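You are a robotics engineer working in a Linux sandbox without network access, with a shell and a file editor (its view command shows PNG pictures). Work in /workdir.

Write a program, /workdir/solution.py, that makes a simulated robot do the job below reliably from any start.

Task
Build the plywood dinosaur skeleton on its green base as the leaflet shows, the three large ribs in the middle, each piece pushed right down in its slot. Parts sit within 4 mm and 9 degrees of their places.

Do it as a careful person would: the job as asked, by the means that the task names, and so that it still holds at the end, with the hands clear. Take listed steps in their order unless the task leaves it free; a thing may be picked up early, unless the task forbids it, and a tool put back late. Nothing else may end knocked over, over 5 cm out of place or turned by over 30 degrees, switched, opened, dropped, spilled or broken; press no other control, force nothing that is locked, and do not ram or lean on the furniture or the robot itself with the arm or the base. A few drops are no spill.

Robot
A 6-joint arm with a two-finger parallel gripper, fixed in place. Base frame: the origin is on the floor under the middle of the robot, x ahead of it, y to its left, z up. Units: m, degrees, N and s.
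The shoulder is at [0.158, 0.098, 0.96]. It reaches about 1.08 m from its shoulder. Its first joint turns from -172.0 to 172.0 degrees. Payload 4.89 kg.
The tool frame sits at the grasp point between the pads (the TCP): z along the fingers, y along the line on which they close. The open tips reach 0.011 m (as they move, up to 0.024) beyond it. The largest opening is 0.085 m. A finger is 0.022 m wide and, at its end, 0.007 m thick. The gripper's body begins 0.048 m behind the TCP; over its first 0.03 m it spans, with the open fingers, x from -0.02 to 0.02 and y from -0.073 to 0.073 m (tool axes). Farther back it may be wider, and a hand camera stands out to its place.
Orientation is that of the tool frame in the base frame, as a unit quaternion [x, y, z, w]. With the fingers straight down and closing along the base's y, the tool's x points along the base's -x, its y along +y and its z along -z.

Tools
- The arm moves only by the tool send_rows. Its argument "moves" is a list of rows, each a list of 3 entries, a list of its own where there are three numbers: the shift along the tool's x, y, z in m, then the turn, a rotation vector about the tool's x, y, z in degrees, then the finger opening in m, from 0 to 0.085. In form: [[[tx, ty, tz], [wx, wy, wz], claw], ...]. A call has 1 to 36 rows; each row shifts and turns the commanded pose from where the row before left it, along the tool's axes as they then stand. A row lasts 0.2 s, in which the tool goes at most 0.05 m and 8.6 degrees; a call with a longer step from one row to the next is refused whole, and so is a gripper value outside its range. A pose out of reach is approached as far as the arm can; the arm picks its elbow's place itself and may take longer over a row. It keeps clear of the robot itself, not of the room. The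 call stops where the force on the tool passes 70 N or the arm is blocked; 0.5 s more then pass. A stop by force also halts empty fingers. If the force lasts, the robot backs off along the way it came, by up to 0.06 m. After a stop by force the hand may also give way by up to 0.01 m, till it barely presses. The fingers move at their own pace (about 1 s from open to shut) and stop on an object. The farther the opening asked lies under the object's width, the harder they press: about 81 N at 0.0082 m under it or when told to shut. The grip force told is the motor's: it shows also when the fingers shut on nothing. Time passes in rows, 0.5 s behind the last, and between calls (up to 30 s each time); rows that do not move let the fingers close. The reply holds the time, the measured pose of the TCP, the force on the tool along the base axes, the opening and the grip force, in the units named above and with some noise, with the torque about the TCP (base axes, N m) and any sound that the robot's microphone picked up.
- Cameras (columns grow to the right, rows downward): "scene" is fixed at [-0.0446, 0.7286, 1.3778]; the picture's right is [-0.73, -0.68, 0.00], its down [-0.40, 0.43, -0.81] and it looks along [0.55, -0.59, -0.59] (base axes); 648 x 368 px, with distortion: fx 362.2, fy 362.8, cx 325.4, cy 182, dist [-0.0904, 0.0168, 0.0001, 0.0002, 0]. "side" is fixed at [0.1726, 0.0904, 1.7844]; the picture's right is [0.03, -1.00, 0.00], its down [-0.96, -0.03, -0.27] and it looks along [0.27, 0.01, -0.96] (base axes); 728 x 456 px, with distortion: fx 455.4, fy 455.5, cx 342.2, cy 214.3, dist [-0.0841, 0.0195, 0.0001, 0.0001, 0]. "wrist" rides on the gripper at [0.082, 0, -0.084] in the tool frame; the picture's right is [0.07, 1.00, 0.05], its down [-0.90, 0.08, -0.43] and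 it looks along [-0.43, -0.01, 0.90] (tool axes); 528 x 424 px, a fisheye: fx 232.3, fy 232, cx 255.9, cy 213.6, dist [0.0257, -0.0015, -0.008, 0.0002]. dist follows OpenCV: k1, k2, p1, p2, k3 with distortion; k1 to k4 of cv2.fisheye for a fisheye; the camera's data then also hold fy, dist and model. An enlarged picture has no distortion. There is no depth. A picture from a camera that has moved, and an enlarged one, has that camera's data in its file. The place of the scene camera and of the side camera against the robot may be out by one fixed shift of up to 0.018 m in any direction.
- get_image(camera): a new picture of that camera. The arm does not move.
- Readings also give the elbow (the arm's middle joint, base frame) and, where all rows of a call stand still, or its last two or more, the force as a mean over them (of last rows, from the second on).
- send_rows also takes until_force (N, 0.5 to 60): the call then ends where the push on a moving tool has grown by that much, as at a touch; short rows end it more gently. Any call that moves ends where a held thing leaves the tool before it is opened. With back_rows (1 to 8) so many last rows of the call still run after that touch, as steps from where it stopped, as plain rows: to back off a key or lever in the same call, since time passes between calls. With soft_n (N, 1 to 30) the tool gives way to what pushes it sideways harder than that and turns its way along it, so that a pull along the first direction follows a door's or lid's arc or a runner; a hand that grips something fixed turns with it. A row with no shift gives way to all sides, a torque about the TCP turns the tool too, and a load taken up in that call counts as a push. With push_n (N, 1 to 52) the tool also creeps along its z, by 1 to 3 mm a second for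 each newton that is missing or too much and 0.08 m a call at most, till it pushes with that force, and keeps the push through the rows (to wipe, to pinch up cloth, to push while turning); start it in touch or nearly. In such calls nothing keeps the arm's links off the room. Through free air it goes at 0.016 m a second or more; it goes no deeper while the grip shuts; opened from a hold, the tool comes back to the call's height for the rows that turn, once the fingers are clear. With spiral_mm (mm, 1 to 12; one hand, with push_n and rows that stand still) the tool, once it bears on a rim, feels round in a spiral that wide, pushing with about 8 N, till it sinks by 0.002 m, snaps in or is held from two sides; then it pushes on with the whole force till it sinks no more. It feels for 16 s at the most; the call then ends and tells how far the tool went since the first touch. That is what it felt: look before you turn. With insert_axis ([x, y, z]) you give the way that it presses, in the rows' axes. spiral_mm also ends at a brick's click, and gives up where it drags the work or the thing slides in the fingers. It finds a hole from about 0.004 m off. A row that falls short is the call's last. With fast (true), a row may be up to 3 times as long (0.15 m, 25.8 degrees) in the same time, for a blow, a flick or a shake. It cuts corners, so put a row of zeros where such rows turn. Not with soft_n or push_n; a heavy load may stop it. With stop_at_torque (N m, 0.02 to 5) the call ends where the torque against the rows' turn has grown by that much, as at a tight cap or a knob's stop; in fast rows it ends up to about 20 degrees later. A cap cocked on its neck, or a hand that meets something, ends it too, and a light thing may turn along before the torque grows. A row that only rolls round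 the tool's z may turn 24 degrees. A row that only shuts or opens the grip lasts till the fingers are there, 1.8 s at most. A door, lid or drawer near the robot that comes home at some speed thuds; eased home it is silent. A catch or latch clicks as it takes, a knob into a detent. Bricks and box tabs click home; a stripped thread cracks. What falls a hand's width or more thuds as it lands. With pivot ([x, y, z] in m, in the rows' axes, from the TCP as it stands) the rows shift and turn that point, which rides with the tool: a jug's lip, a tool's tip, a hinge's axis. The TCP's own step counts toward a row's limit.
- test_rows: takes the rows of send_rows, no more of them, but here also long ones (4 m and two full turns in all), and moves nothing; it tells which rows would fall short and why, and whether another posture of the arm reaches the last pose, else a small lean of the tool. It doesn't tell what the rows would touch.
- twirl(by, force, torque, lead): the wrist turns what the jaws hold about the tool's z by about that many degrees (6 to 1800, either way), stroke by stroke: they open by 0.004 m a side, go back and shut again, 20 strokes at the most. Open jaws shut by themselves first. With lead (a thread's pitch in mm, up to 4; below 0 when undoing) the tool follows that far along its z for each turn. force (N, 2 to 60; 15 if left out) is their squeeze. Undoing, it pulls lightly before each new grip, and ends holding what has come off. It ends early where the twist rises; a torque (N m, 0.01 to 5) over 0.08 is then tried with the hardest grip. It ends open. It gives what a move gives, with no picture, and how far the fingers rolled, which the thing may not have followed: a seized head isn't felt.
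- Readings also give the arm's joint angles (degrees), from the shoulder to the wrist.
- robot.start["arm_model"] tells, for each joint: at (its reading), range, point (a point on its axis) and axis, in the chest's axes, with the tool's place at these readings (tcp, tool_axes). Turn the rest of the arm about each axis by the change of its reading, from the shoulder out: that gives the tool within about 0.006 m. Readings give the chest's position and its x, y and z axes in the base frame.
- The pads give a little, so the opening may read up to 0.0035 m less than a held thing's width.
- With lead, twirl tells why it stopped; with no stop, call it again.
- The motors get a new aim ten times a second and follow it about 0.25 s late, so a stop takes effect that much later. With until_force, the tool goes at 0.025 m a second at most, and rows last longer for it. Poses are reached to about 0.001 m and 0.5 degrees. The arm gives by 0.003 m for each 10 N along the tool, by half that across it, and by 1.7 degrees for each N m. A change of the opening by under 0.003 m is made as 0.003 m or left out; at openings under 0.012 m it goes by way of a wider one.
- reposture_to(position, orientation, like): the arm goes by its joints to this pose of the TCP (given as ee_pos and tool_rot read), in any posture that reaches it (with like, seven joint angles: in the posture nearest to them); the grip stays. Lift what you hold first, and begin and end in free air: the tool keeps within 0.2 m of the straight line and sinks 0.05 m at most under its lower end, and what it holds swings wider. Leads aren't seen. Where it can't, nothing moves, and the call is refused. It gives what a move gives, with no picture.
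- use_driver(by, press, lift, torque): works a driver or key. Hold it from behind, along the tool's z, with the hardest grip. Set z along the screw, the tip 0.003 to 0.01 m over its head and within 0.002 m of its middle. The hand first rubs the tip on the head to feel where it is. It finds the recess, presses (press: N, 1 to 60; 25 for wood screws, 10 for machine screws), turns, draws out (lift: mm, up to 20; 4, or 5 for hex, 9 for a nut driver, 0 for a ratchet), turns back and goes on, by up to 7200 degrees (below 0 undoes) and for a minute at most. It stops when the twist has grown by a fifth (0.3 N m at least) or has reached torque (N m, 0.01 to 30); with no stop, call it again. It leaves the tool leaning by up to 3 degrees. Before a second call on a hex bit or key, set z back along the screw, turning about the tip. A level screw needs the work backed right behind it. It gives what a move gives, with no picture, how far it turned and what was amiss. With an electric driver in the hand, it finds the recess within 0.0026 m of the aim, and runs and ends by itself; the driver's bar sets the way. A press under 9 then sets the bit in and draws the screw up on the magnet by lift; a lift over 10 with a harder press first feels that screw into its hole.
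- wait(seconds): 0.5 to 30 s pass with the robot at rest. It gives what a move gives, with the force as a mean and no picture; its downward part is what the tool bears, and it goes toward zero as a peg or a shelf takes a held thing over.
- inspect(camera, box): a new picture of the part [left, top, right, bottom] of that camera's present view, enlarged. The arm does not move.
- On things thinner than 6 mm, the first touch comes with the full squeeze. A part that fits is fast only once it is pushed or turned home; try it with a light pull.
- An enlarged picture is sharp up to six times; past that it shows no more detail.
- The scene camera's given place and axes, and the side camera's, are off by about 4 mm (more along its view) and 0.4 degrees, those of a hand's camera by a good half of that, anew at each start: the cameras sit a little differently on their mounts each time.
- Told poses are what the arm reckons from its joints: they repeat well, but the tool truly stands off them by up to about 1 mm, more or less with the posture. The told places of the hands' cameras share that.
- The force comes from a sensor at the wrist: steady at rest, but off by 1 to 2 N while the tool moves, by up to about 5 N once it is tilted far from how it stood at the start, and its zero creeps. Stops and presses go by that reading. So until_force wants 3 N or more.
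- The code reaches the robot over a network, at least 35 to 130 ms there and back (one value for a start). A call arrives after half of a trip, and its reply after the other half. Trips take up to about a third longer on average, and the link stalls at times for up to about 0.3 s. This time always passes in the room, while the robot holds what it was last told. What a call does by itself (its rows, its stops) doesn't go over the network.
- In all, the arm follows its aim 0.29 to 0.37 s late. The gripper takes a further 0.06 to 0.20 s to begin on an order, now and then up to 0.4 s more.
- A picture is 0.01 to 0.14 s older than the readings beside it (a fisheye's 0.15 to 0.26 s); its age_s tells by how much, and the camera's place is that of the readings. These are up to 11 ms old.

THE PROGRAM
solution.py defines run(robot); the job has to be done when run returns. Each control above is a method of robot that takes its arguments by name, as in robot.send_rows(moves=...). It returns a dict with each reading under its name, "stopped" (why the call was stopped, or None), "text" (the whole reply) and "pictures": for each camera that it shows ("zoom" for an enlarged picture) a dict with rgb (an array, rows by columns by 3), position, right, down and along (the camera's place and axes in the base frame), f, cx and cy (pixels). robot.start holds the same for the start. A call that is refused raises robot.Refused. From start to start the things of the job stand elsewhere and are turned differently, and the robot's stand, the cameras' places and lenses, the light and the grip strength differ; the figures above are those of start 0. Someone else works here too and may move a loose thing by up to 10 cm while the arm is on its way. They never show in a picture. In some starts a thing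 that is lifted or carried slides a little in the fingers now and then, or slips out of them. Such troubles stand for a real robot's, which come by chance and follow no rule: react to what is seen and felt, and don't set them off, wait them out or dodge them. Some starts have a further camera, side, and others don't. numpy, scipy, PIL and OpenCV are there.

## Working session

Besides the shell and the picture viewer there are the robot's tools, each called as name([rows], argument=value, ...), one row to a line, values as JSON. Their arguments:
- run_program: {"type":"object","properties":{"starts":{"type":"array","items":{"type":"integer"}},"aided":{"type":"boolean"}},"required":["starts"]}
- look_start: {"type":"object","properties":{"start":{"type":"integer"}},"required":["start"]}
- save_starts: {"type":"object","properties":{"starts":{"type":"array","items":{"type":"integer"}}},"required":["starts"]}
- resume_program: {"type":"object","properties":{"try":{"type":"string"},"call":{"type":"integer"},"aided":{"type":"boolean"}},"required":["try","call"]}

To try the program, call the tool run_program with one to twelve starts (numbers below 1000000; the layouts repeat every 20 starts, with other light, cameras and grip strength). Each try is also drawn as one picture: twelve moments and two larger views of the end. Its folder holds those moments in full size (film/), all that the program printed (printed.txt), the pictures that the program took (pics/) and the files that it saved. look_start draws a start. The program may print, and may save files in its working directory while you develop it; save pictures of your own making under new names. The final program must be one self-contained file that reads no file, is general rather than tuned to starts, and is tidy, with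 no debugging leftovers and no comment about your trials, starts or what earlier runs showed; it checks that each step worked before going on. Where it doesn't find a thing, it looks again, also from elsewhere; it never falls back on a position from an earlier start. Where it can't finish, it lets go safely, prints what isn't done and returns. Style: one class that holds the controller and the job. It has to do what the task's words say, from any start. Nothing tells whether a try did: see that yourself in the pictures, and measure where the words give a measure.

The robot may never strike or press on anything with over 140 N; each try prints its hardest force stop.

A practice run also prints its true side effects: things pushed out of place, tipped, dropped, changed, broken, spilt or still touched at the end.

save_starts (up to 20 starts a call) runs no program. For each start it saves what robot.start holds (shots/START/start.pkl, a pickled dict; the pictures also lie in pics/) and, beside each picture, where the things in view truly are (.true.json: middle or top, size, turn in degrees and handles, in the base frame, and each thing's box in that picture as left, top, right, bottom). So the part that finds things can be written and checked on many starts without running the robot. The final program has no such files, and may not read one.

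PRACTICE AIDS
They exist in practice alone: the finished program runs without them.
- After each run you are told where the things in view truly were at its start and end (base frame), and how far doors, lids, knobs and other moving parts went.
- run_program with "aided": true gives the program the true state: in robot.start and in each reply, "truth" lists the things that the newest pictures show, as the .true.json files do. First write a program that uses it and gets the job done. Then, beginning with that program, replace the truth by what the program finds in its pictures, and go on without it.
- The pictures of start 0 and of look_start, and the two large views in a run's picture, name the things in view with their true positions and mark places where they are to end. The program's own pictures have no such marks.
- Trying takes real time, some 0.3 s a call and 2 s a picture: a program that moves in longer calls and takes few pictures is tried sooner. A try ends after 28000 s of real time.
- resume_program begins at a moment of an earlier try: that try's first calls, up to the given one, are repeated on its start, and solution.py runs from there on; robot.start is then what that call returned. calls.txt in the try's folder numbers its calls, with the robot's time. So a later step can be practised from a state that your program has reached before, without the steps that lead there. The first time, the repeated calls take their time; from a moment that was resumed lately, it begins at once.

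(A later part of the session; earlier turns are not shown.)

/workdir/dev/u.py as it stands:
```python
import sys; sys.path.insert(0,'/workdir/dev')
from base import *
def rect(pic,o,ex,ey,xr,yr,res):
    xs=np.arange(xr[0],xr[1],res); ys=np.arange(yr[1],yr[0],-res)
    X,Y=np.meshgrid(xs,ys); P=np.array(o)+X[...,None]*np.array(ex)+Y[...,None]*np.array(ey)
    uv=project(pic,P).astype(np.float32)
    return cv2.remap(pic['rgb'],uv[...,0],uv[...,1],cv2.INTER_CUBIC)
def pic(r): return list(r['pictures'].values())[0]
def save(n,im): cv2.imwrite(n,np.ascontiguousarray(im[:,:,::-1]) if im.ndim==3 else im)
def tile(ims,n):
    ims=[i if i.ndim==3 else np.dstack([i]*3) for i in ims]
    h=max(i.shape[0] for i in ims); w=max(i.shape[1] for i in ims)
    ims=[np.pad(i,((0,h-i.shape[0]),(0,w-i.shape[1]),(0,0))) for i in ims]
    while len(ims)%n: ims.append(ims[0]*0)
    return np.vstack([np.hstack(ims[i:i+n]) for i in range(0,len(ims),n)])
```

```bash
cd /workdir && cat src/m_control.py src/n_find.py src/p_job.py
```

```text
class SkeletonBuilder:
    """The arm's controller and the job."""

    def __init__(self, robot):
        self.robot = robot
        self.reading = robot.start
        self.aim = self.tool
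        self.opening = OPEN
        model = robot.start["arm_model"]
        joints = np.array(model["point"])
        self.pivot = joints[0] + robot.start["chest position"]
        self.sidestep = (joints[5] - joints[0]) @ model["axis"][1]
        self.hand_length = (model["tcp"] - joints[5]) @ model["axis"][6]
        self.lens = view_of(robot.start["pictures"]["wrist"])
        self.mount = inverse(self.tool) @ self.lens.pose
        self.correction = np.eye(4)
        self.paper = 0.0
        self.mm = MM
        self.site = self.table = self.base = self.leaflet = None
        self.kit = []
        self.held = self.in_hand = None

    # The arm

    @property
    def tool(self):
        """The tool's measured pose."""
        pose = frame(self.reading["ee_pos"])
        pose[:3, :3] = Rotation.from_quat(self.reading["tool_rot"]).as_matrix()
        return pose

    def wrist(self, position, along):
        """The wrist's pose for a tool that points along a direction. Its x leads to the forearm."""
        centre = position - self.hand_length * along
        x, y, _ = centre - self.pivot
        swing = np.arctan2(y, x) - np.arcsin(min(self.sidestep / np.hypot(x, y), 1))
        hinge = np.array([-np.sin(swing), np.cos(swing), 0])
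        inward = unit(np.cross(hinge, along))
        return axes_at(centre, inward, np.cross(inward, hinge))

    def hand(self, position, twist=0.0, along=-UP):
        """The tool's pose with the last joint turned from the middle of its range by twist."""
        return axes_at(position, self.wrist(position, along)[:3, 0], along) @ frame(yaw=-twist)

    def twist(self, pose):
        return yaw_of(inverse(pose) @ self.hand(pose[:3, 3], along=pose[:3, 2]))

    def arm_boxes(self, pose, opening, margin=0.0):
        spans = [((-45, 150), (-45, 55), (-50, 50)), ((50, 150), (-180, 0), (-50, 50))]
        return (hand_boxes(pose, opening, margin)
                + boxes_at(self.wrist(pose[:3, 3], pose[:3, 2]), spans, margin))

    def rows_through(self, poses, step=0.04, turn_step=8 * DEG):
        """Rows that lead through the poses in straight lines."""
        rows, here = [], self.aim
        for pose in poses:
            shift, turn = pose[:3, 3] - here[:3, 3], turn_between(here, pose)
            count = int(max(length(shift) / step, length(turn) / turn_step)) + 1
            for done in range(count):
                axes = here[:3, :3] @ cv2.Rodrigues(turn * done / count)[0]
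                rows.append([(shift @ axes / count).tolist(), (turn / count / DEG).tolist(),
                             float(self.opening)])
            here = pose
        return rows

    def move(self, *poses, step=0.04, rest=0, **options):
        """Moves through the poses, then rests for some rows. Tells whether it went all the way."""
        rows = self.rows_through(poses + poses[-1:] * rest, step)
        for first in range(0, len(rows), 36):
            self.reading = self.robot.send_rows(moves=rows[first:first + 36], **options)
            arrived = not self.reading["stopped"] and "out of reach" not in self.reading["text"]
            if not arrived:
                break
        if not arrived and not options: dbg('SHORT', self.reading['stopped'], sounds(self.reading), poses[-1], self.tool)

        # The next rows start from the commanded pose, which lies close to the measured one.
        tool = self.tool
        goal = poses[-1] if arrived else tool
        self.aim = (shifted(tool, np.clip((goal - tool)[:3, 3], -0.5 * MM, 0.5 * MM))
                    @ nudge([0, 0, 0, *np.clip(turn_between(tool, goal), -0.004, 0.004)]))
        if self.held and ("left the tool" in self.reading["text"]
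                          or self.reading["grip_width"] < PLY * self.mm / 3):
            dbg('SLIPPED', self.held.kind, len(self.robot.log), tool)
            self.held.pose, self.held = tool @ self.in_hand, None
            return False
        return arrived

    def set_opening(self, opening):
        self.opening = opening
        self.move(self.aim, rest=1)

    # Room to move

    def bodies(self, *without):
        """All that is known to stand on the table."""
        known = [self.leaflet] + [body for body in self.kit if body.known]
        return [body for body in known if not any(body is other for other in (None, *without))]

    def obstacles(self, *without):
        """Points on these bodies. Those of slabs lie a little low, as finger tips may skim them."""
        return np.vstack([np.zeros((0, 3))] + [
            transform(body.pose, body.skin) - 2 * MM * UP * (len(body.outline) == 4)
            for body in self.bodies(*without)])

    def is_roomy(self, pose, points, margin):
        """Whether the arm and what it holds keep a margin from the points."""
        boxes = self.arm_boxes(pose, max(self.reading["grip_width"], self.opening))
        if self.held:
            boxes.append(posed(self.held, pose @ self.in_hand))
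        lowest = min(corners_of(box)[:, 2].min() for box in boxes)
        points = points[points[:, 2] > lowest - margin]
        return all(distances(box, points).min(initial=1) > margin for box in boxes)

    def raised(self, pose):
        """A pose above the given one at which the hand and its load are over the whole kit."""
        boxes = hand_boxes(pose, self.opening)
        if self.held:
            boxes.append(posed(self.held, pose @ self.in_hand))
        lowest = min(corners_of(box)[:, 2].min() for box in boxes)
        top = max((corners_of(body)[:, 2].max() for body in self.bodies(self.leaflet)), default=0)
        top = max(top, self.site[2, 3] + 126 * self.mm)
        pose, points = shifted(pose, max(top + 0.018 - lowest, 0) * UP), self.obstacles()
        while not self.is_roomy(pose, points, 0.015):
            pose = shifted(pose, 0.01 * UP)
        return pose

    def crossing(self, start, goal, height, count):
        """Poses on the way from a start to a goal, no lower than a height."""
        ends = [[*pose[:2, 3], max(pose[2, 3], height), *pose[:3, 2], self.twist(pose)]
                for pose in (start, goal)]
        return [self.hand(x[:3], x[6], unit(x[3:6])) for x in np.linspace(*ends, count)]

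    def travel(self, goal):
        """Goes up, across above all that stands on the table, and down to a pose."""
        height, points = goal[2, 3], self.obstacles()
        while not all(self.is_roomy(pose, points, 0.012)
                      for pose in self.crossing(self.aim, goal, height, 16)):
            height += 0.01
        return self.move(*self.crossing(self.aim, goal, height, 5), goal, rest=2)

    def can_reach(self, pose):
        """Whether the arm gets to a pose from above."""
        above = shifted(pose, 0.12 * UP)
        way = [*self.crossing(self.aim, above, 0, 5), pose]
        rows = self.rows_through(way, 0.2, 40 * DEG)
        return "fall short" not in self.robot.test_rows(moves=rows)["text"]

    # Looking

    def wrist_view(self, picture):
        hand = hand_boxes(self.tool, self.reading["grip_width"], 1 * MM)
        return view_of(picture, self.correction, hand[:-1], self.paper)

    def past_load(self, view):
        """The view with the held piece among the things that hide a part of it."""
        load = [posed(self.held, self.tool @ self.in_hand)] if self.held else []
        return SimpleNamespace(**{**vars(view), "screens": view.screens + load})

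    def glance(self):
        """The hand camera's whole picture."""
        picture = self.robot.get_image(camera="wrist")["pictures"]["wrist"]
        return self.past_load(self.wrist_view(picture))

    def close_up(self, points):
        """An enlarged picture of these points from the hand camera."""
        size = self.lens.size
        pixels = project(self.lens, points, self.tool @ self.mount @ self.correction)
        middle = np.clip((pixels.min(0) + pixels.max(0)) / 2, 40, size - 40)
        half = np.maximum(np.ptp(pixels, axis=0) / 2, size / 12)
        box = [int(v) for v in (*np.maximum(middle - half, 0), *np.minimum(middle + half, size))]
        return self.wrist_view(self.robot.inspect(camera="wrist", box=box)["pictures"]["zoom"])

    def sight(self, piece, margin):
        """A close-up of an upright piece that shows its face."""
        poses = [self.raised(axes_at(middle_of(piece), side * unit(piece.pose[:3, 1] * [1, 1, 0]),
                                     -UP)) for side in (1, -1)]
        self.travel(min(poses, key=lambda pose: abs(self.twist(pose))))
        return self.close_up(corners_of(piece, margin))

    def circle(self, point, look):
        """Views of a point from three sides."""
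        views = []
        twists = np.array([-120, 0, 120]) * DEG
        for twist in twists[::-1] if self.twist(self.aim) > 0 else twists:
            self.travel(self.raised(self.hand(point, twist) @ frame([0.04, 0, 0])))
            views.append(look())
        return views

    # Finding the kit

    def site_at(self, point):
        """A frame at a point, with its x leading away from the robot."""
        return frame(point, np.arctan2(*(point - self.pivot)[1::-1]))

    def measure_base(self, guess):
        """Measures the base, the kit's size and how the hand camera truly sits."""
        site = self.site_at(np.append(guess[:2], self.tool[2, 3]))
        views, lines = [], []
        for side in (-0.1, 0.1):
            place = transform(site, [-0.06, side, 0])
            self.travel(self.hand(place))
            view = self.glance()
            patches = green_patches(view)
            if not patches:
                return False
            lines.append((view.pose[:3, 3], patches[0][:3, 3]))
            views.append(self.close_up(corners_of(block(np.array(BASE) * MM, patches[0]), 0.015)))
        top = meeting_point(lines)
        scale = length(top - lines[1][0]) / length(lines[1][1] - lines[1][0])
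        base = block(np.array(BASE) * scale * MM, frame(top - 12 * MM * UP, yaw_of(patches[0])),
                     "green")
        above = top + 0.14 * UP
        for twist in (-100, 100, 0):
            self.travel(self.hand(above, twist * DEG))
            views.append(self.close_up(corners_of(base, 0.015)))

        def place(x):
            return ([base.pose @ nudge(x[:6]) @ np.diag([1 + x[6]] * 3 + [1])],
                    [view.pose @ nudge(x[7:]) for view in views])

        spread = [0.02, 0.02, 0.02, 0.001, 0.001, 0.1, 0.08, *[0.003] * 3, *[0.004] * 3]
        x = fit(views, [base], place, spread, reaches=(15, 10, 6, 3, 3, 1.5, 1.5, 0.8, 0.8, 0.8))
        (pose,), cameras = place(x)
        views = [posed(view, camera) for view, camera in zip(views, cameras)]
        if agreement(views, [posed(base, pose)]) < 0.6:
            return False
        self.mm = scale * (1 + x[6]) * MM
        base = block(np.array(BASE) * self.mm, frame(pose[:3, 3], yaw_of(pose)), "green")
        slots = np.array([[66, 24, 16], [66, -24, 16], [-66, 41, 16], [-66, -41, 16]]) * self.mm
        base.pose = min((base.pose, base.pose @ frame(yaw=np.pi)), key=lambda pose: sum(
            sample(view.tints["white"], project(view, transform(pose, slots))).sum()
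            for view in views))

        # Pictures cannot tell the camera's place along the tool, but a touch on the base can.
        axis = views[-1].pose[:3, :3].T @ UP
        top = transform(base.pose, base.high * UP) + tip_reach(0) * UP
        self.opening = 0.0
        self.move(self.hand(top + 0.02 * UP), rest=4)
        touched = not self.move(shifted(self.aim, -0.04 * UP), step=0.002, until_force=4)
        error = self.tool[2, 3] - top[2]
        self.opening = OPEN
        self.move(shifted(self.aim, 0.15 * UP))
        self.correction = nudge(x[7:]) @ frame(error * axis)
        self.base = posed(base, shifted(base.pose, error * UP))
        self.site = self.site_at(self.base.pose[:3, 3])
        dbg('base', self.base.pose, 'k', self.mm * 1000, 'corr', self.correction, 'zerr', error * 1000)
        return touched

    def find_base(self):
        for camera in ("scene", "side", "wrist"):
            if camera in self.robot.start["pictures"]:
                picture = self.robot.get_image(camera=camera)["pictures"][camera]
                for patch in green_patches(view_of(picture))[:1]:
                    if self.measure_base(patch[:3, 3]):
                        return
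        raise RuntimeError("the green base was not found")

    def draw_kit(self):
        """Draws the kit to size, each holder standing at the table's height over the origin."""
        def add(body, kind, group):
            vars(body).update(kind=kind, group=group, drawn=body.pose, known=False)
            self.kit.append(body)

        floor = frame(self.site[2, 3] * UP)
        self.table = block((4, 4, 0.1), shifted(floor, -0.1 * UP))
        add(self.base, "base", "skeleton")
        self.base.drawn, self.base.known = floor, True
        for name, (boxes, pieces) in HOLDERS.items():
            for size, place, tint in boxes:
                pose = shifted(floor, np.array(place) * self.mm)
                add(block(np.array(size) * self.mm, pose, tint), name, name)
            for kind, place in pieces:
                pose = shifted(floor, np.array(place) * self.mm)
                thickness = SKULL_THICKNESS if kind == "skull" else PLY
                add(prism(outline_of(kind) * self.mm, thickness * self.mm, pose, "wood"), kind, name)

    def members(self, name):
        return [body for body in self.kit if body.group == name]

    def overview(self, offset):
        """Whole pictures of the table from its near side and from its far side."""
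        views = []
        row = np.linspace(-0.42, 0.42, 5) + offset
        for x, twist, sides in ((0.03, 150, row), (-0.11, 0, row[::-1])):
            for y in sides:
                place = transform(self.site, [x, y, 0.24])
                self.travel(self.raised(self.hand(place, twist * DEG)))
                views.append(self.glance())
        change = paper_tint(views)
        self.paper += change
        for view in views:
            view.tints["wood"] -= change
        return views

    def survey(self, names, offset=0.0):
        """Looks over the whole table for groups that stand as they are drawn."""
        views = self.overview(offset)
        self.leaflet = find_leaflet(views, self.site) or self.leaflet
        dbg('leaflet', self.leaflet.thickness, middle_of(self.leaflet), self.leaflet.pose, 'paper', self.paper)
        for body in self.kit:
            body.known &= body.group not in names
        tint = "green" if "skeleton" in names else "wood"
        heights = np.arange(20, 95, 10) if tint == "wood" else np.array([15])
        points = transform(self.site, grid(np.arange(-130, 120) * 3 * MM,
                                           np.arange(-225, 225) * 3 * MM, heights * self.mm))
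        solid = carve(views, [cv2.dilate(likeness(view, tint), None) for view in views], points)
        for name in names:
            group, others = self.members(name), self.bodies()
            filled = solid > 0.05
            for body in self.bodies(self.leaflet):
                solid[filled] *= distances(body, points[filled]) > 8 * MM
            marks = [body for body in group if body.tint == tint]
            merit, pose = best_upright(views, group, marks, solid, points, others)
            dbg(name, merit, pose)
            if merit > 0.55:
                for body in group:
                    body.pose, body.known = pose @ body.drawn, True

    def align(self, views, bodies, spread, least, reaches=(4, 2, 1, 0.6, 0.4)):
        """Moves bodies, as one, onto their edges if the views agree well enough with that."""
        others = self.bodies(*bodies)
        motion = fit_together(views, bodies, spread, others, reaches)
        moved = [posed(body, motion @ body.pose) for body in bodies]
        dbg('   fit', bodies[0].kind, len(bodies), agreement(views, moved, others), inverse(bodies[0].pose) @ moved[0].pose)
        if agreement(views, moved, others) < least:
            return False
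        for body in bodies:
            body.pose = motion @ body.pose
        return True

    def search(self, piece):
        """Finds a piece that may lie in any way, beginning where it last was."""
        piece.known = False
        self.opening = OPEN
        last = np.append(middle_of(piece)[:2], self.site[2, 3])
        centres = list(transform(self.site, [[0, y, 0] for y in (-0.35, 0, 0.35)]))
        centres.sort(key=lambda centre: length(centre - last))
        for centre in ([last] if piece.group == "loose" else []) + centres:
            views = self.circle(centre, self.glance)
            for cloud in stray_wood(views, self.bodies(), centre)[:3]:
                dbg('   cloud', len(cloud), cloud.mean(0))
                reach = length(piece.high - piece.low) / 2 + 0.015
                box = cloud.mean(0) + np.vstack([np.eye(3), -np.eye(3)]) * reach
                views = self.circle(cloud.mean(0), lambda: self.close_up(box))
                merit, pose = best_pose(views, piece, cloud, self.bodies())
                if merit > 0.66:
                    piece.pose, piece.known, piece.group = pose, True, "loose"
                    dbg('FOUND', piece.kind, merit, pose); tr(self, piece)
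                    return
        raise RuntimeError(f"the {piece.kind} was not found")

    def locate(self, piece):
        """Makes sure where a piece is, and looks for it if it is not where it was."""
        if piece.group != "loose":
            for offset in (0.05, -0.08, None):
                if piece.known:
                    view = self.sight(piece, 0.04)
                    if (self.align([view], self.members(piece.group), ON_TABLE, 0.5)
                            and self.align([view], [piece], (1, 1, 0.2, 1, 1, 1), 0.65, (1, 0.6))):
                        tr(self, piece)
                        return
                if offset:
                    dbg('MOVED', piece.group)
                    self.survey([piece.group], offset)
        self.search(piece)

    # Choosing a grip

    def seats(self, kind, x, z, turn):
        """The places of a piece in the skeleton: two if it may face either way."""
        # Beyond the legs, a deeper push would only lever the backbone out of them.
        push = 4 * MM if abs(x) < 70 else 1.5 * MM
        return [SimpleNamespace(host=self.base, depth=GRIPS[kind][2] * self.mm, push=push,
                                local=frame(np.array([x, 0, z]) * self.mm, (turn + flip) * DEG))
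                for flip in ((0, 180) if kind in HALF_OUTLINES else (0,))]

    def free_places(self, piece, roll):
        """Places for a piece on the bare table among the kit, standing or rolled onto a face."""
        points = self.obstacles(piece)
        feet = points[points[:, 2] < self.site[2, 3] + 0.01, :2]
        hull = cv2.convexHull(np.float32(feet))[:, 0]
        spots = grid(*(np.arange(low, high, 0.02) for low, high in zip(hull.min(0), hull.max(0))))
        spots = spots.reshape(-1, 2)[inside(hull, spots.reshape(-1, 2))]
        crowd = cKDTree(points[:, :2])
        chosen = []
        for spot in spots[np.argsort(-crowd.query(spots)[0])]:
            if len(chosen) < 16 and all(length(spot - other) > 0.035 for other in chosen):
                chosen.append(spot)
        lying = nudge([0, 0, 0, roll, 0, 0]) @ frame(-piece.middle)
        lying = shifted(lying, (self.site[2, 3] - transform(lying, piece.skin)[:, 2].min()) * UP)
        for spot in chosen:
            for yaw in np.arange(0, 360, 20) * DEG:
                pose = frame([*spot, 0], yaw) @ lying
                shadow = transform(pose, piece.skin[::7])[:, :2]
                if crowd.query(shadow)[0].min() > 0.012 and inside(hull, shadow).mean() > 0.7:
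                    yield SimpleNamespace(host=self.table, local=inverse(self.table.pose) @ pose,
                                          depth=0.0, push=8 * MM)

    def has_room(self, piece, pose, grip, points):
        """Whether the hand can get to and from a grip on a piece that stands at this pose."""
        tool = pose @ grip.pose
        if -tool[2, 2] < np.cos(MOST_LEAN) or abs(self.twist(tool)) > 166 * DEG:
            return False
        corners = np.vstack([corners_of(box) for box in self.arm_boxes(tool, grip.width)])
        slabs = [self.table] + [body for body in self.bodies() if len(body.outline) == 4]
        if any(distances(slab, corners).min() < -0.6 * MM for slab in slabs):
            return False
        own, back = transform(pose, piece.skin), -0.03 * tool[:3, 2]
        spread = self.arm_boxes(tool, grip.opening, 1.2 * MM)
        shut = hand_boxes(tool, grip.width + 2.5 * MM)
        points = points[length(points - tool[:3, 3]) < 0.42]
        return not (in_the_way(own, shut, back).any()
                    or in_the_way(own, spread, back, UP).any()
                    or in_the_way(points, spread + shut[:1] + shut[4:5], UP).any()
                    or in_the_way(points, spread, back, UP).any())

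    def first_fit(self, piece, grips, places):
        """The first place that the piece can be brought to, with the best grip for that."""
        points, verdicts = self.obstacles(piece), {}
        alongs = np.array([grip.pose[:3, 2] for grip in grips])
        flaws = np.array([grip.flaw for grip in grips])

        def works(pose, grip):
            tool = pose @ grip.pose
            return (self.has_room(piece, pose, grip, points)
                    and (tool[2, 2] < -0.99 or self.can_reach(tool)))

        for place in places:
            pose = place.host.pose @ place.local
            leans = np.arccos(np.clip(-alongs @ np.array([piece.pose[2, :3], pose[2, :3]]).T, -1, 1))
            costs = flaws + ((leans / (25 * DEG)) ** 2).sum(1)
            for index in np.argsort(costs):
                if leans[index].max() < MOST_LEAN and verdicts.get(index, True):
                    if index not in verdicts:
                        verdicts[index] = works(piece.pose, grips[index])
                    if verdicts[index] and works(pose, grips[index]):
                        yield grips[index], place
                        break

    def plan(self, piece, seats):
        """A grip and where it takes the piece: to its seat, or else to where it lies better."""
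        return None
```

```bash
cd /workdir && cat dev/src_v1/p_job.py; cat dev/lib.py; ls runs; ls runs/013_start13
```

```text
    # Building

    def grips(self, piece):
        """The two poses of the tool on an upright piece, in the piece's axes, and its width."""
        (x, z), span, _ = GRIPS[piece.kind]
        width = span * self.mm if span else piece.thickness
        place = np.array([x, 0, z]) * self.mm + tip_reach(width) * UP
        return [hand_at(place, (turn + 90 * bool(span)) * DEG) for turn in (0, 180)], width

    def align(self, views, bodies, spread, reaches=(4, 2, 1, 0.6, 0.4)):
        others = self.bodies(*bodies)
        if self.held and not any(body is self.held for body in bodies):
            others.append(posed(self.held, self.tool @ self.in_hand))
        motion = fit_together(views, bodies, spread, others, reaches)
        moved = [posed(body, motion @ body.pose) for body in bodies]
        merit = agreement(views, moved, others)
        dbg('   fit', bodies[0].kind, len(bodies), merit, inverse(bodies[0].pose) @ moved[0].pose)
        if merit < 0.5:
            return False
        for body in bodies:
            body.pose = motion @ body.pose
        return True

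    def hover(self, tool, low):
        top = max(corners_of(body)[:, 2].max() for body in self.bodies(self.leaflet))
        return shifted(tool, max(top + 0.018 - low, 0.04) * UP)

    def tr(self, piece):
        r = self.robot.log[-1][2]
        c = transform(piece.pose, piece.middle)
        for t in r.get('truth') or []:
            if t['name'].endswith(piece.kind) and length(c - t['centre']) < 0.015:
                dbg('      truth', (t['centre'] - c) @ piece.pose[:3, :3] * 1000, t['tilt'], np.arccos(piece.pose[2, 2]) / DEG)

    def step(self, kind, host_kind, place, turn):
        dbg('STEP', kind, self.reading['time'], len(self.robot.log))
        host = next(body for body in [self.base, *self.built] if body.kind == host_kind)
        name, piece = next((name, body) for name, group in self.groups.items() for body in group if body.kind == kind)
        grips, width = self.grips(piece)
        for _ in range(3):
            grip = min(grips, key=lambda g: abs(self.twist(piece.pose @ g)) - 1000 * min(0.004, self.room(piece.pose @ g, width + 0.014, self.obstacles(piece))))
            self.opening = width + 0.014
            self.travel(self.hover(piece.pose @ grip, (piece.pose @ grip)[2, 3] - 0.024))
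            view = self.close_up(corners_of(piece, 0.04))
            self.tr(piece)
            if self.align([view], self.groups[name], (2, 2, 0.2, 0.1, 0.1, 1)) and self.align([view], [piece], (1, 1, 0.2, 1, 1, 1), (1, 0.6, 0.4)):
                break
            dbg('MOVED', name)
            dbg(self.survey({name: self.groups[name]}))
        self.move(shifted(piece.pose @ grip, (piece.high[2] - grip[2, 3] + 0.032) * UP))
        ok = self.move(piece.pose @ grip, step=0.005, until_force=6)
        self.set_opening(0)
        dbg('  shut', ok, self.reading['grip_width'], width, self.reading['grasp_force'], self.reading['force'], inverse(piece.pose @ grip) @ self.tool)
        self.groups[name] = [body for body in self.groups[name] if body is not piece]
        self.held, self.in_hand = piece, inverse(self.tool) @ piece.pose
        self.move(shifted(self.aim, 0.03 * UP), step=0.01)
        seats = [frame(np.array(place) * self.mm, (turn + flip) * DEG) for flip in ((0, 180) if kind in HALF_OUTLINES else (0,))]
        seat = min(seats, key=lambda s: abs(self.twist(host.pose @ s @ grip)))
        depth = GRIPS[kind][2] * self.mm
        goal = lambda h: shifted(host.pose @ seat @ inverse(self.in_hand), h * UP)
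        self.travel(self.hover(goal(0), (host.pose @ seat)[2, 3]))
        views = []
        for points, height in ((corners_of(self.base, 0.01), 0.01), (np.zeros((0, 3)), 0.003)):
            piece.pose = self.tool @ self.in_hand
            views.append(self.close_up(np.vstack([points, corners_of(piece, 0.015)])))
            self.tr(piece)
            self.align(views[-1:], [piece], (2, 2, 3, 2, 2, 2), (7, 4, 2, 1, 0.6, 0.4))
            self.tr(piece)
            if not GRIPS[kind][1]:
                self.enlarge('scene', view_of(self.robot.start['pictures']['scene']), np.vstack([corners_of(self.base, 0.02), corners_of(piece, 0.03)]))
            self.in_hand = inverse(self.tool) @ piece.pose
            views[-1].screens.append(posed(piece, piece.pose))
            if not self.align(views, [self.base, *self.built], (2, 2, 0.05, 0.01, 0.01, 1)):
                dbg('BASE MOVED')
                self.glance()
                raise RuntimeError
            self.move(goal(depth + height), rest=2 * (height > 0.005))
        dbg('  at', inverse(goal(depth + height)) @ self.tool)
        over = 0.004 if abs(place[0]) < 70 and host_kind != 'skull' else 0.0015
        ok = self.move(goal(-over), step=0.004, until_force=5, rest=2)
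        dbg('  in', ok, inverse(goal(0)) @ self.tool, self.reading['force'])
        self.held = None
        self.set_opening(width + 0.012)
        piece.pose = host.pose @ seat
        self.built.append(piece)
        up = self.hover(self.aim, self.aim[2, 3] - 0.024)
        aside = min((up @ frame([0, y * (not GRIPS[kind][1]), 0]) for y in (-0.09, 0.09)), key=lambda p: length(p[:3, 3] - self.pivot))
        self.move(up, aside, rest=2)
        view = self.close_up(corners_of(piece, 0.015))
        self.tr(piece)
        trial = posed(piece, piece.pose)
        self.align([view], [piece], (0.5, 0.5, 3, 2, 2, 1))
        piece.pose = trial.pose

    def build(self):
        self.find_base()
        dbg(self.survey({name: self.drawn_group(name) for name in HOLDERS}))
        for step in STEPS:
            try:
                self.step(*step)
            except Slipped:
                dbg('SLIPPED', self.reading['time'], len(self.robot.log), self.tool, self.reading['stopped'], sounds(self.reading))
                self.held = None
                x, y, _ = transform(inverse(self.site), self.tool[:3, 3])
                self.look_around([(x - 0.05, y - 0.15), (x - 0.1, y), (x - 0.05, y + 0.15), (x, y)])
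                dbg([t for t in self.robot.log[-1][2].get('truth') or [] if t['name'].endswith(step[0])])
                if 'rib' not in step[0] and step[0] not in ('tail bone', 'neck frill'):
                    return
        self.move(shifted(self.aim, 0.05 * UP))


def run(robot):
    SkeletonBuilder(robot).build()
import glob,pickle,json,sys,time
exec(compile(''.join(open(f).read() for f in sorted(glob.glob('/workdir/src/[a-z]_*.py'))),'/workdir/dev/all.py','exec'))
open('/workdir/dev/all.py','w').write(''.join(open(f).read() for f in sorted(glob.glob('/workdir/src/[a-z]_*.py'))))
from u import save,tile,pic
KS=np.array([0.9828,0.9564,0.972,0.9781,1.0674,1.111,1.0372,1.0826,1.0534,1.0493,0.9664,0.953,0.9769,1.0789,1.0379,1.1021,1.0652,1.094,0.9885,1.0024])/1.029
def draw(view,bodies,others=(),z=1):
    im=np.clip(view.rgb,0,255).astype(np.uint8); im=cv2.resize(im,None,fx=z,fy=z)
    for b in bodies:
        e=edge_points(view,b,list(bodies)+list(others))
        for p,c in zip(e.pixels,e.clear):
            q=(p+0.5)*z-0.5
            cv2.circle(im,(int(q[0]*16),int(q[1]*16)),10,(0,255,0) if c else (0,255,255),-1,cv2.LINE_AA,4)
    return im
def load(run):
    L=pickle.load(open(f'/workdir/runs/{run}/log.pkl','rb')); out=[]
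    for i,(n,k,r) in enumerate(L):
        if 'ee_pos' in r:
            tool=frame(r['ee_pos']); tool[:3,:3]=Rotation.from_quat(r['tool_rot']).as_matrix(); w=r['grip_width']
        if n in('inspect','get_image'):
            out.append(SimpleNamespace(call=i,kind=n,camera=k['camera'],pic=pic(r),tool=tool,width=w,truth=r.get('truth')))
    return L,out
def V(o,corr=np.eye(4)):
    v=view_of(o.pic,corr,hand_bodies(o.tool,o.width,MM)[:-1]); v.tool=o.tool; return v
def truth(s):
    T={}
    for c in('scene','wrist','side'):
        for t in json.load(open(f'/workdir/shots/{s%20}/pics/000_{c}.true.json'))['things']: T[(t['name'],tuple(t['centre']))]=t
    return list(T.values())
def six(T): return np.r_[T[:3,3]*1000,Rotation.from_matrix(T[:3,:3]).as_rotvec(degrees=True)].round(2)
np.set_printoptions(suppress=True,linewidth=200)

def true_bodies(s,things=None):
    k=KS[s%20]*MM; out=[]
    for t in things or truth(s):
        kind=t['name'].replace('dinosaur ','')
        if kind in GRIPS: b=prism(outline_of(kind)*k,(SKULL_THICKNESS if kind=='skull' else PLY)*k,np.eye(4),'wood')
        elif kind in('leg holder','rib holder'): b=block(np.array([200,230,16])*k,np.eye(4),'black')
        elif kind=='skeleton base': b=block(np.array(BASE)*k,np.eye(4),'green')
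        else: continue
        b.kind=kind; b.pose=frame(t['centre'],(t['yaw']+180)*DEG)@frame(-b.middle); out.append(b)
    return out
def union(obs,s=None):
    T={}
    for t in [t for o in obs for t in o.truth or []]+(truth(s) if s is not None else []):
        if not any(u['name']==t['name'] and length(np.subtract(u['centre'],t['centre']))<0.01 for u in T.values()): T[len(T)]=t
    return list(T.values())
002_start1
003_start0
004_start0
005_start0
006_start0
007_start0
009_start0
009_start15
009_start4
010_start4
011_start4
012_start0
012_start1
012_start2
013_start10
013_start11
013_start12
013_start13
013_start3
013_start5
013_start6
013_start7
013_start8
013_start9
014_start0
calls.txt
dbg.txt
film
film.png
log.pkl
pics
printed.txt
solution.py
```

View /workdir/runs/013_start8/film.png

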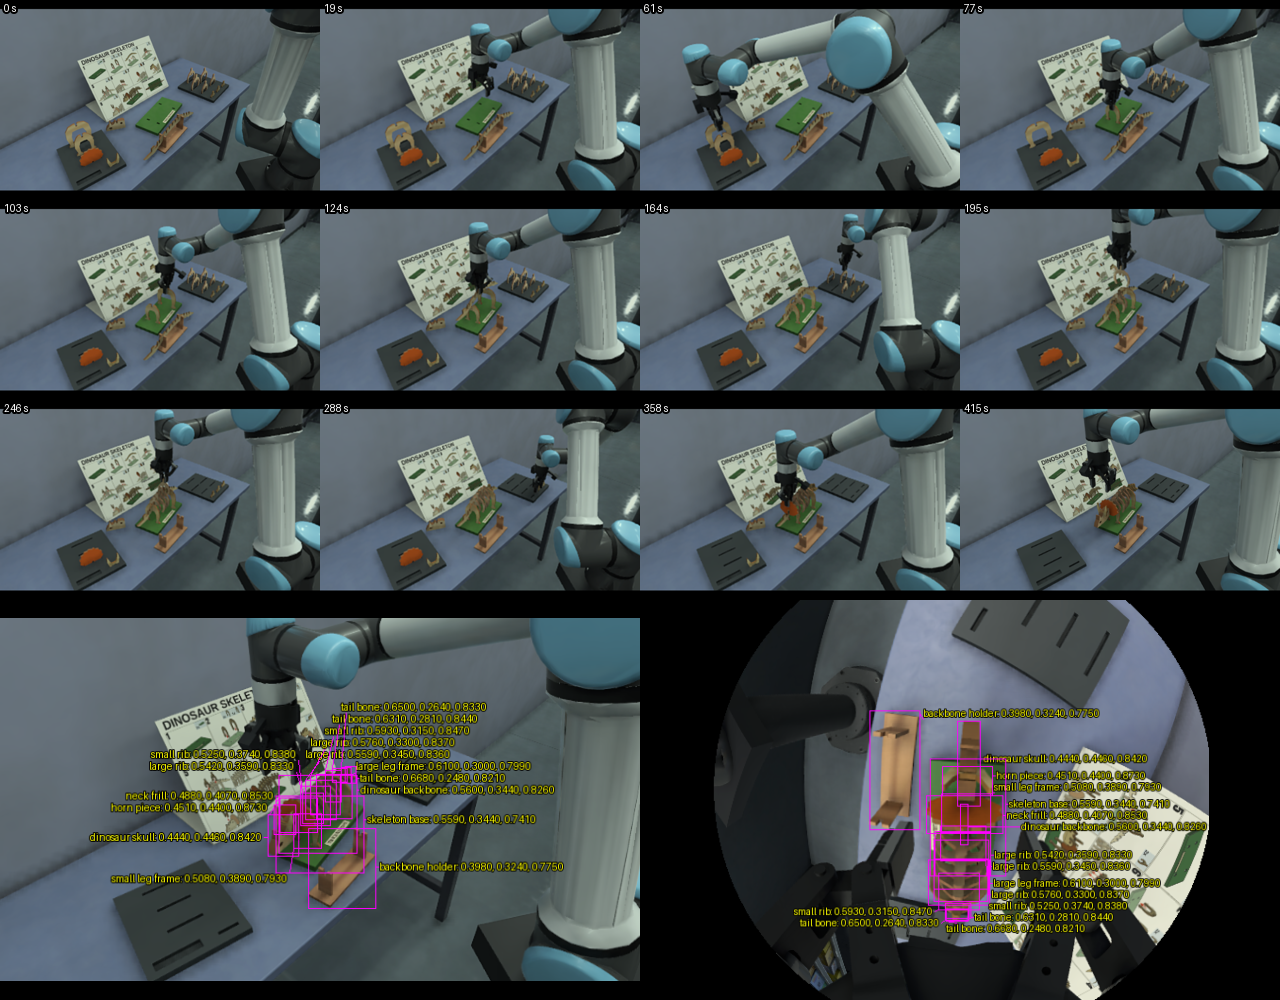

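```bash
cd /workdir && head -60 runs/013_start8/dbg.txt; head -30 runs/013_start8/calls.txt | cut -c1-200; cat runs/014_start0/printed.txt | head -60
```

```text
base <558.5 343.2 732.8 | 0.0 0.0 138.6> k 1.024 corr <0.2 0.7 -0.1 | 0.0 0.2 0.0> zerr 0.5449
leaflet 0.452 [0.773, 0.483, 0.877] <684.6 424.4 732.8 | 0.0 0.0 33.5>
rib holder [0.758, 0.164, 0.131, 0.099] <752.8 39.0 -0.0 | -0.0 0.1 -50.0>
leg holder [0.867, 0.136, 0.167, 0.098] <353.1 674.5 0.0 | -0.0 0.0 -65.9>
backbone holder [0.947, 0.695, 0.32, 0.243] <397.7 324.5 0.1 | 0.0 0.0 132.7>
table [0.926, 0.419, 0.72, 0.714] <515.3 565.3 -0.0 | -0.0 -0.0 95.5>
[]
STEP small leg frame 47.5 29
      truth [-0.073, -0.551, 0.256] 0 0.03169
   fit leg holder 5 0.9276 <-0.3 -0.0 -0.0 | 0.2 -0.1 -0.0>
   fit small leg frame 1 0.967 <0.3 0.0 0.0 | 0.0 -0.2 -0.0>
  shut True 0.006 0.006141 77.8 [0.3, -0.5, 0.2] <0.6 -0.2 0.1 | -0.1 0.2 0.0>
      truth [-0.063, -0.711, -0.031] 0 0.125
   fit small leg frame 1 0.9429 <0.2 -0.3 -0.2 | -0.1 -0.3 -0.1>
      truth [0.026, -0.503, 0.196] 0 0.3345
   fit base 1 0.9873 <0.3 0.7 0.0 | -0.0 0.0 0.0>
      truth [0.304, 0.493, 0.192] 1 0.2206
   fit small leg frame 1 0.9636 <1.4 0.9 0.7 | 0.3 -0.4 -0.6>
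      truth [-0.742, -0.145, -0.543] 1 0.2282
   fit base 1 1 <-0.1 -0.5 0.0 | -0.0 0.0 -0.1>
  at <0.3 0.8 -0.0 | 0.2 0.2 0.3>
  in False <0.1 -0.3 -0.8 | 0.1 0.0 0.1> [0.4, 0.1, 1.6]
      truth [-0.372, 0.208, 0.26] 1 0.0006689
   fit small leg frame 1 0.9948 <-1.1 -0.3 -0.1 | -0.8 -0.2 -0.1>
STEP large leg frame 80.9 46
      truth [-0.497, -0.009, -0.591] 0 0.1897
   fit leg holder 4 0.8495 <0.2 0.1 -0.0 | 0.0 -0.0 -0.1>
   fit large leg frame 1 0.8625 <-0.1 -0.2 0.0 | -0.1 -0.0 0.0>
  shut True 0.006 0.006141 77.9 [-0.1, -0.1, 0.4] <-0.1 -0.3 0.0 | -0.0 -0.2 -0.0>
      truth [-0.239, -0.068, -0.312] 0 0.0341
   fit large leg frame 1 0.9868 <0.0 0.3 0.1 | 0.0 -0.2 -0.1>
      truth [-0.079, -0.37, -0.457] 0 0.146
   fit base 2 0.9655 <-0.0 -1.3 -0.0 | 0.0 -0.0 -0.2>
      truth [0.393, 0.083, -0.558] 1 0.2229
   fit large leg frame 1 0.989 <-0.6 0.1 0.3 | -0.0 0.3 -0.0>
      truth [0.654, -0.053, -0.805] 1 0.5076
   fit base 2 0.9713 <0.2 -0.2 -0.0 | 0.0 -0.0 0.1>
  at <-0.3 0.5 0.0 | 0.2 -0.1 0.2>
  in False <-0.6 0.2 -0.7 | 0.2 -0.1 0.2> [0.2, 0.1, 0.6]
      truth [-0.558, -0.065, -0.358] 0 0.001651
   fit large leg frame 1 1 <-0.6 0.1 0.5 | 0.1 0.0 -0.2>
STEP backbone 105.1 63
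      truth [-0.258, 1.102, -0.171] 0 0.0256
   fit backbone holder 4 0.9038 <-0.5 0.1 -0.0 | -0.0 0.0 -0.2>
   fit backbone 1 0.9595 <-0.2 -0.2 -0.0 | -0.2 0.1 0.0>
  shut True 0.006 0.006141 77.9 [0.4, 0.0, 0.3] <0.0 -0.1 0.5 | -0.1 -0.1 0.0>
      truth [0.041, -0.399, -0.114] 0 0.2715
   fit backbone 1 0.9765 <0.1 -0.5 0.1 | -0.1 -0.2 -0.2>
      truth [0.063, -0.016, -0.216] 0 0.2616
   fit base 3 0.9852 <0.0 -0.6 0.0 | -0.0 0.0 0.2>
      truth [0.259, 0.358, -0.619] 0 0.1581
   fit backbone 1 0.9873 <0.2 -0.0 -0.2 | 0.0 0.0 0.0>
      truth [0.065, 0.367, -0.443] 0 0.1554
   fit base 3 0.9819 <0.1 0.1 0.0 | -0.0 0.0 -0.0>
  at <-0.3 0.5 -0.4 | -0.0 0.2 -0.2>
  in False <-0.6 0.2 -0.1 | -0.0 0.2 -0.1> [0.2, 0.0, 1.0]
      truth [-0.016, 0.141, 0.025] 0 0.00119
   fit backbone 1 0.8971 <-0.4 0.0 0.4 | 0.0 -0.1 0.1>
STEP large rib 130.1 80
      truth [-0.646, -0.599, -0.617] 0 0.08999
1 0.1 s get_image
2 4.0 s send_rows
3 4.1 s get_image
4 4.2 s inspect
5 7.3 s send_rows
6 7.4 s get_image
7 7.5 s inspect
8 12.2 s send_rows
9 12.3 s inspect
10 19.5 s send_rows
11 19.5 s inspect
12 24.3 s send_rows
13 24.4 s inspect
14 26.6 s send_rows
15 29.7 s send_rows
16 31.2 s send_rows
17 35.4 s send_rows
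18 35.5 s get_image
19 37.8 s send_rows
20 37.9 s get_image
21 40.2 s send_rows
22 40.3 s get_image
23 42.6 s send_rows
24 42.7 s get_image
25 45.1 s send_rows
26 45.1 s get_image
27 47.5 s send_rows
28 47.6 s get_image
29 60.8 s send_rows
30 60.9 s inspect
```

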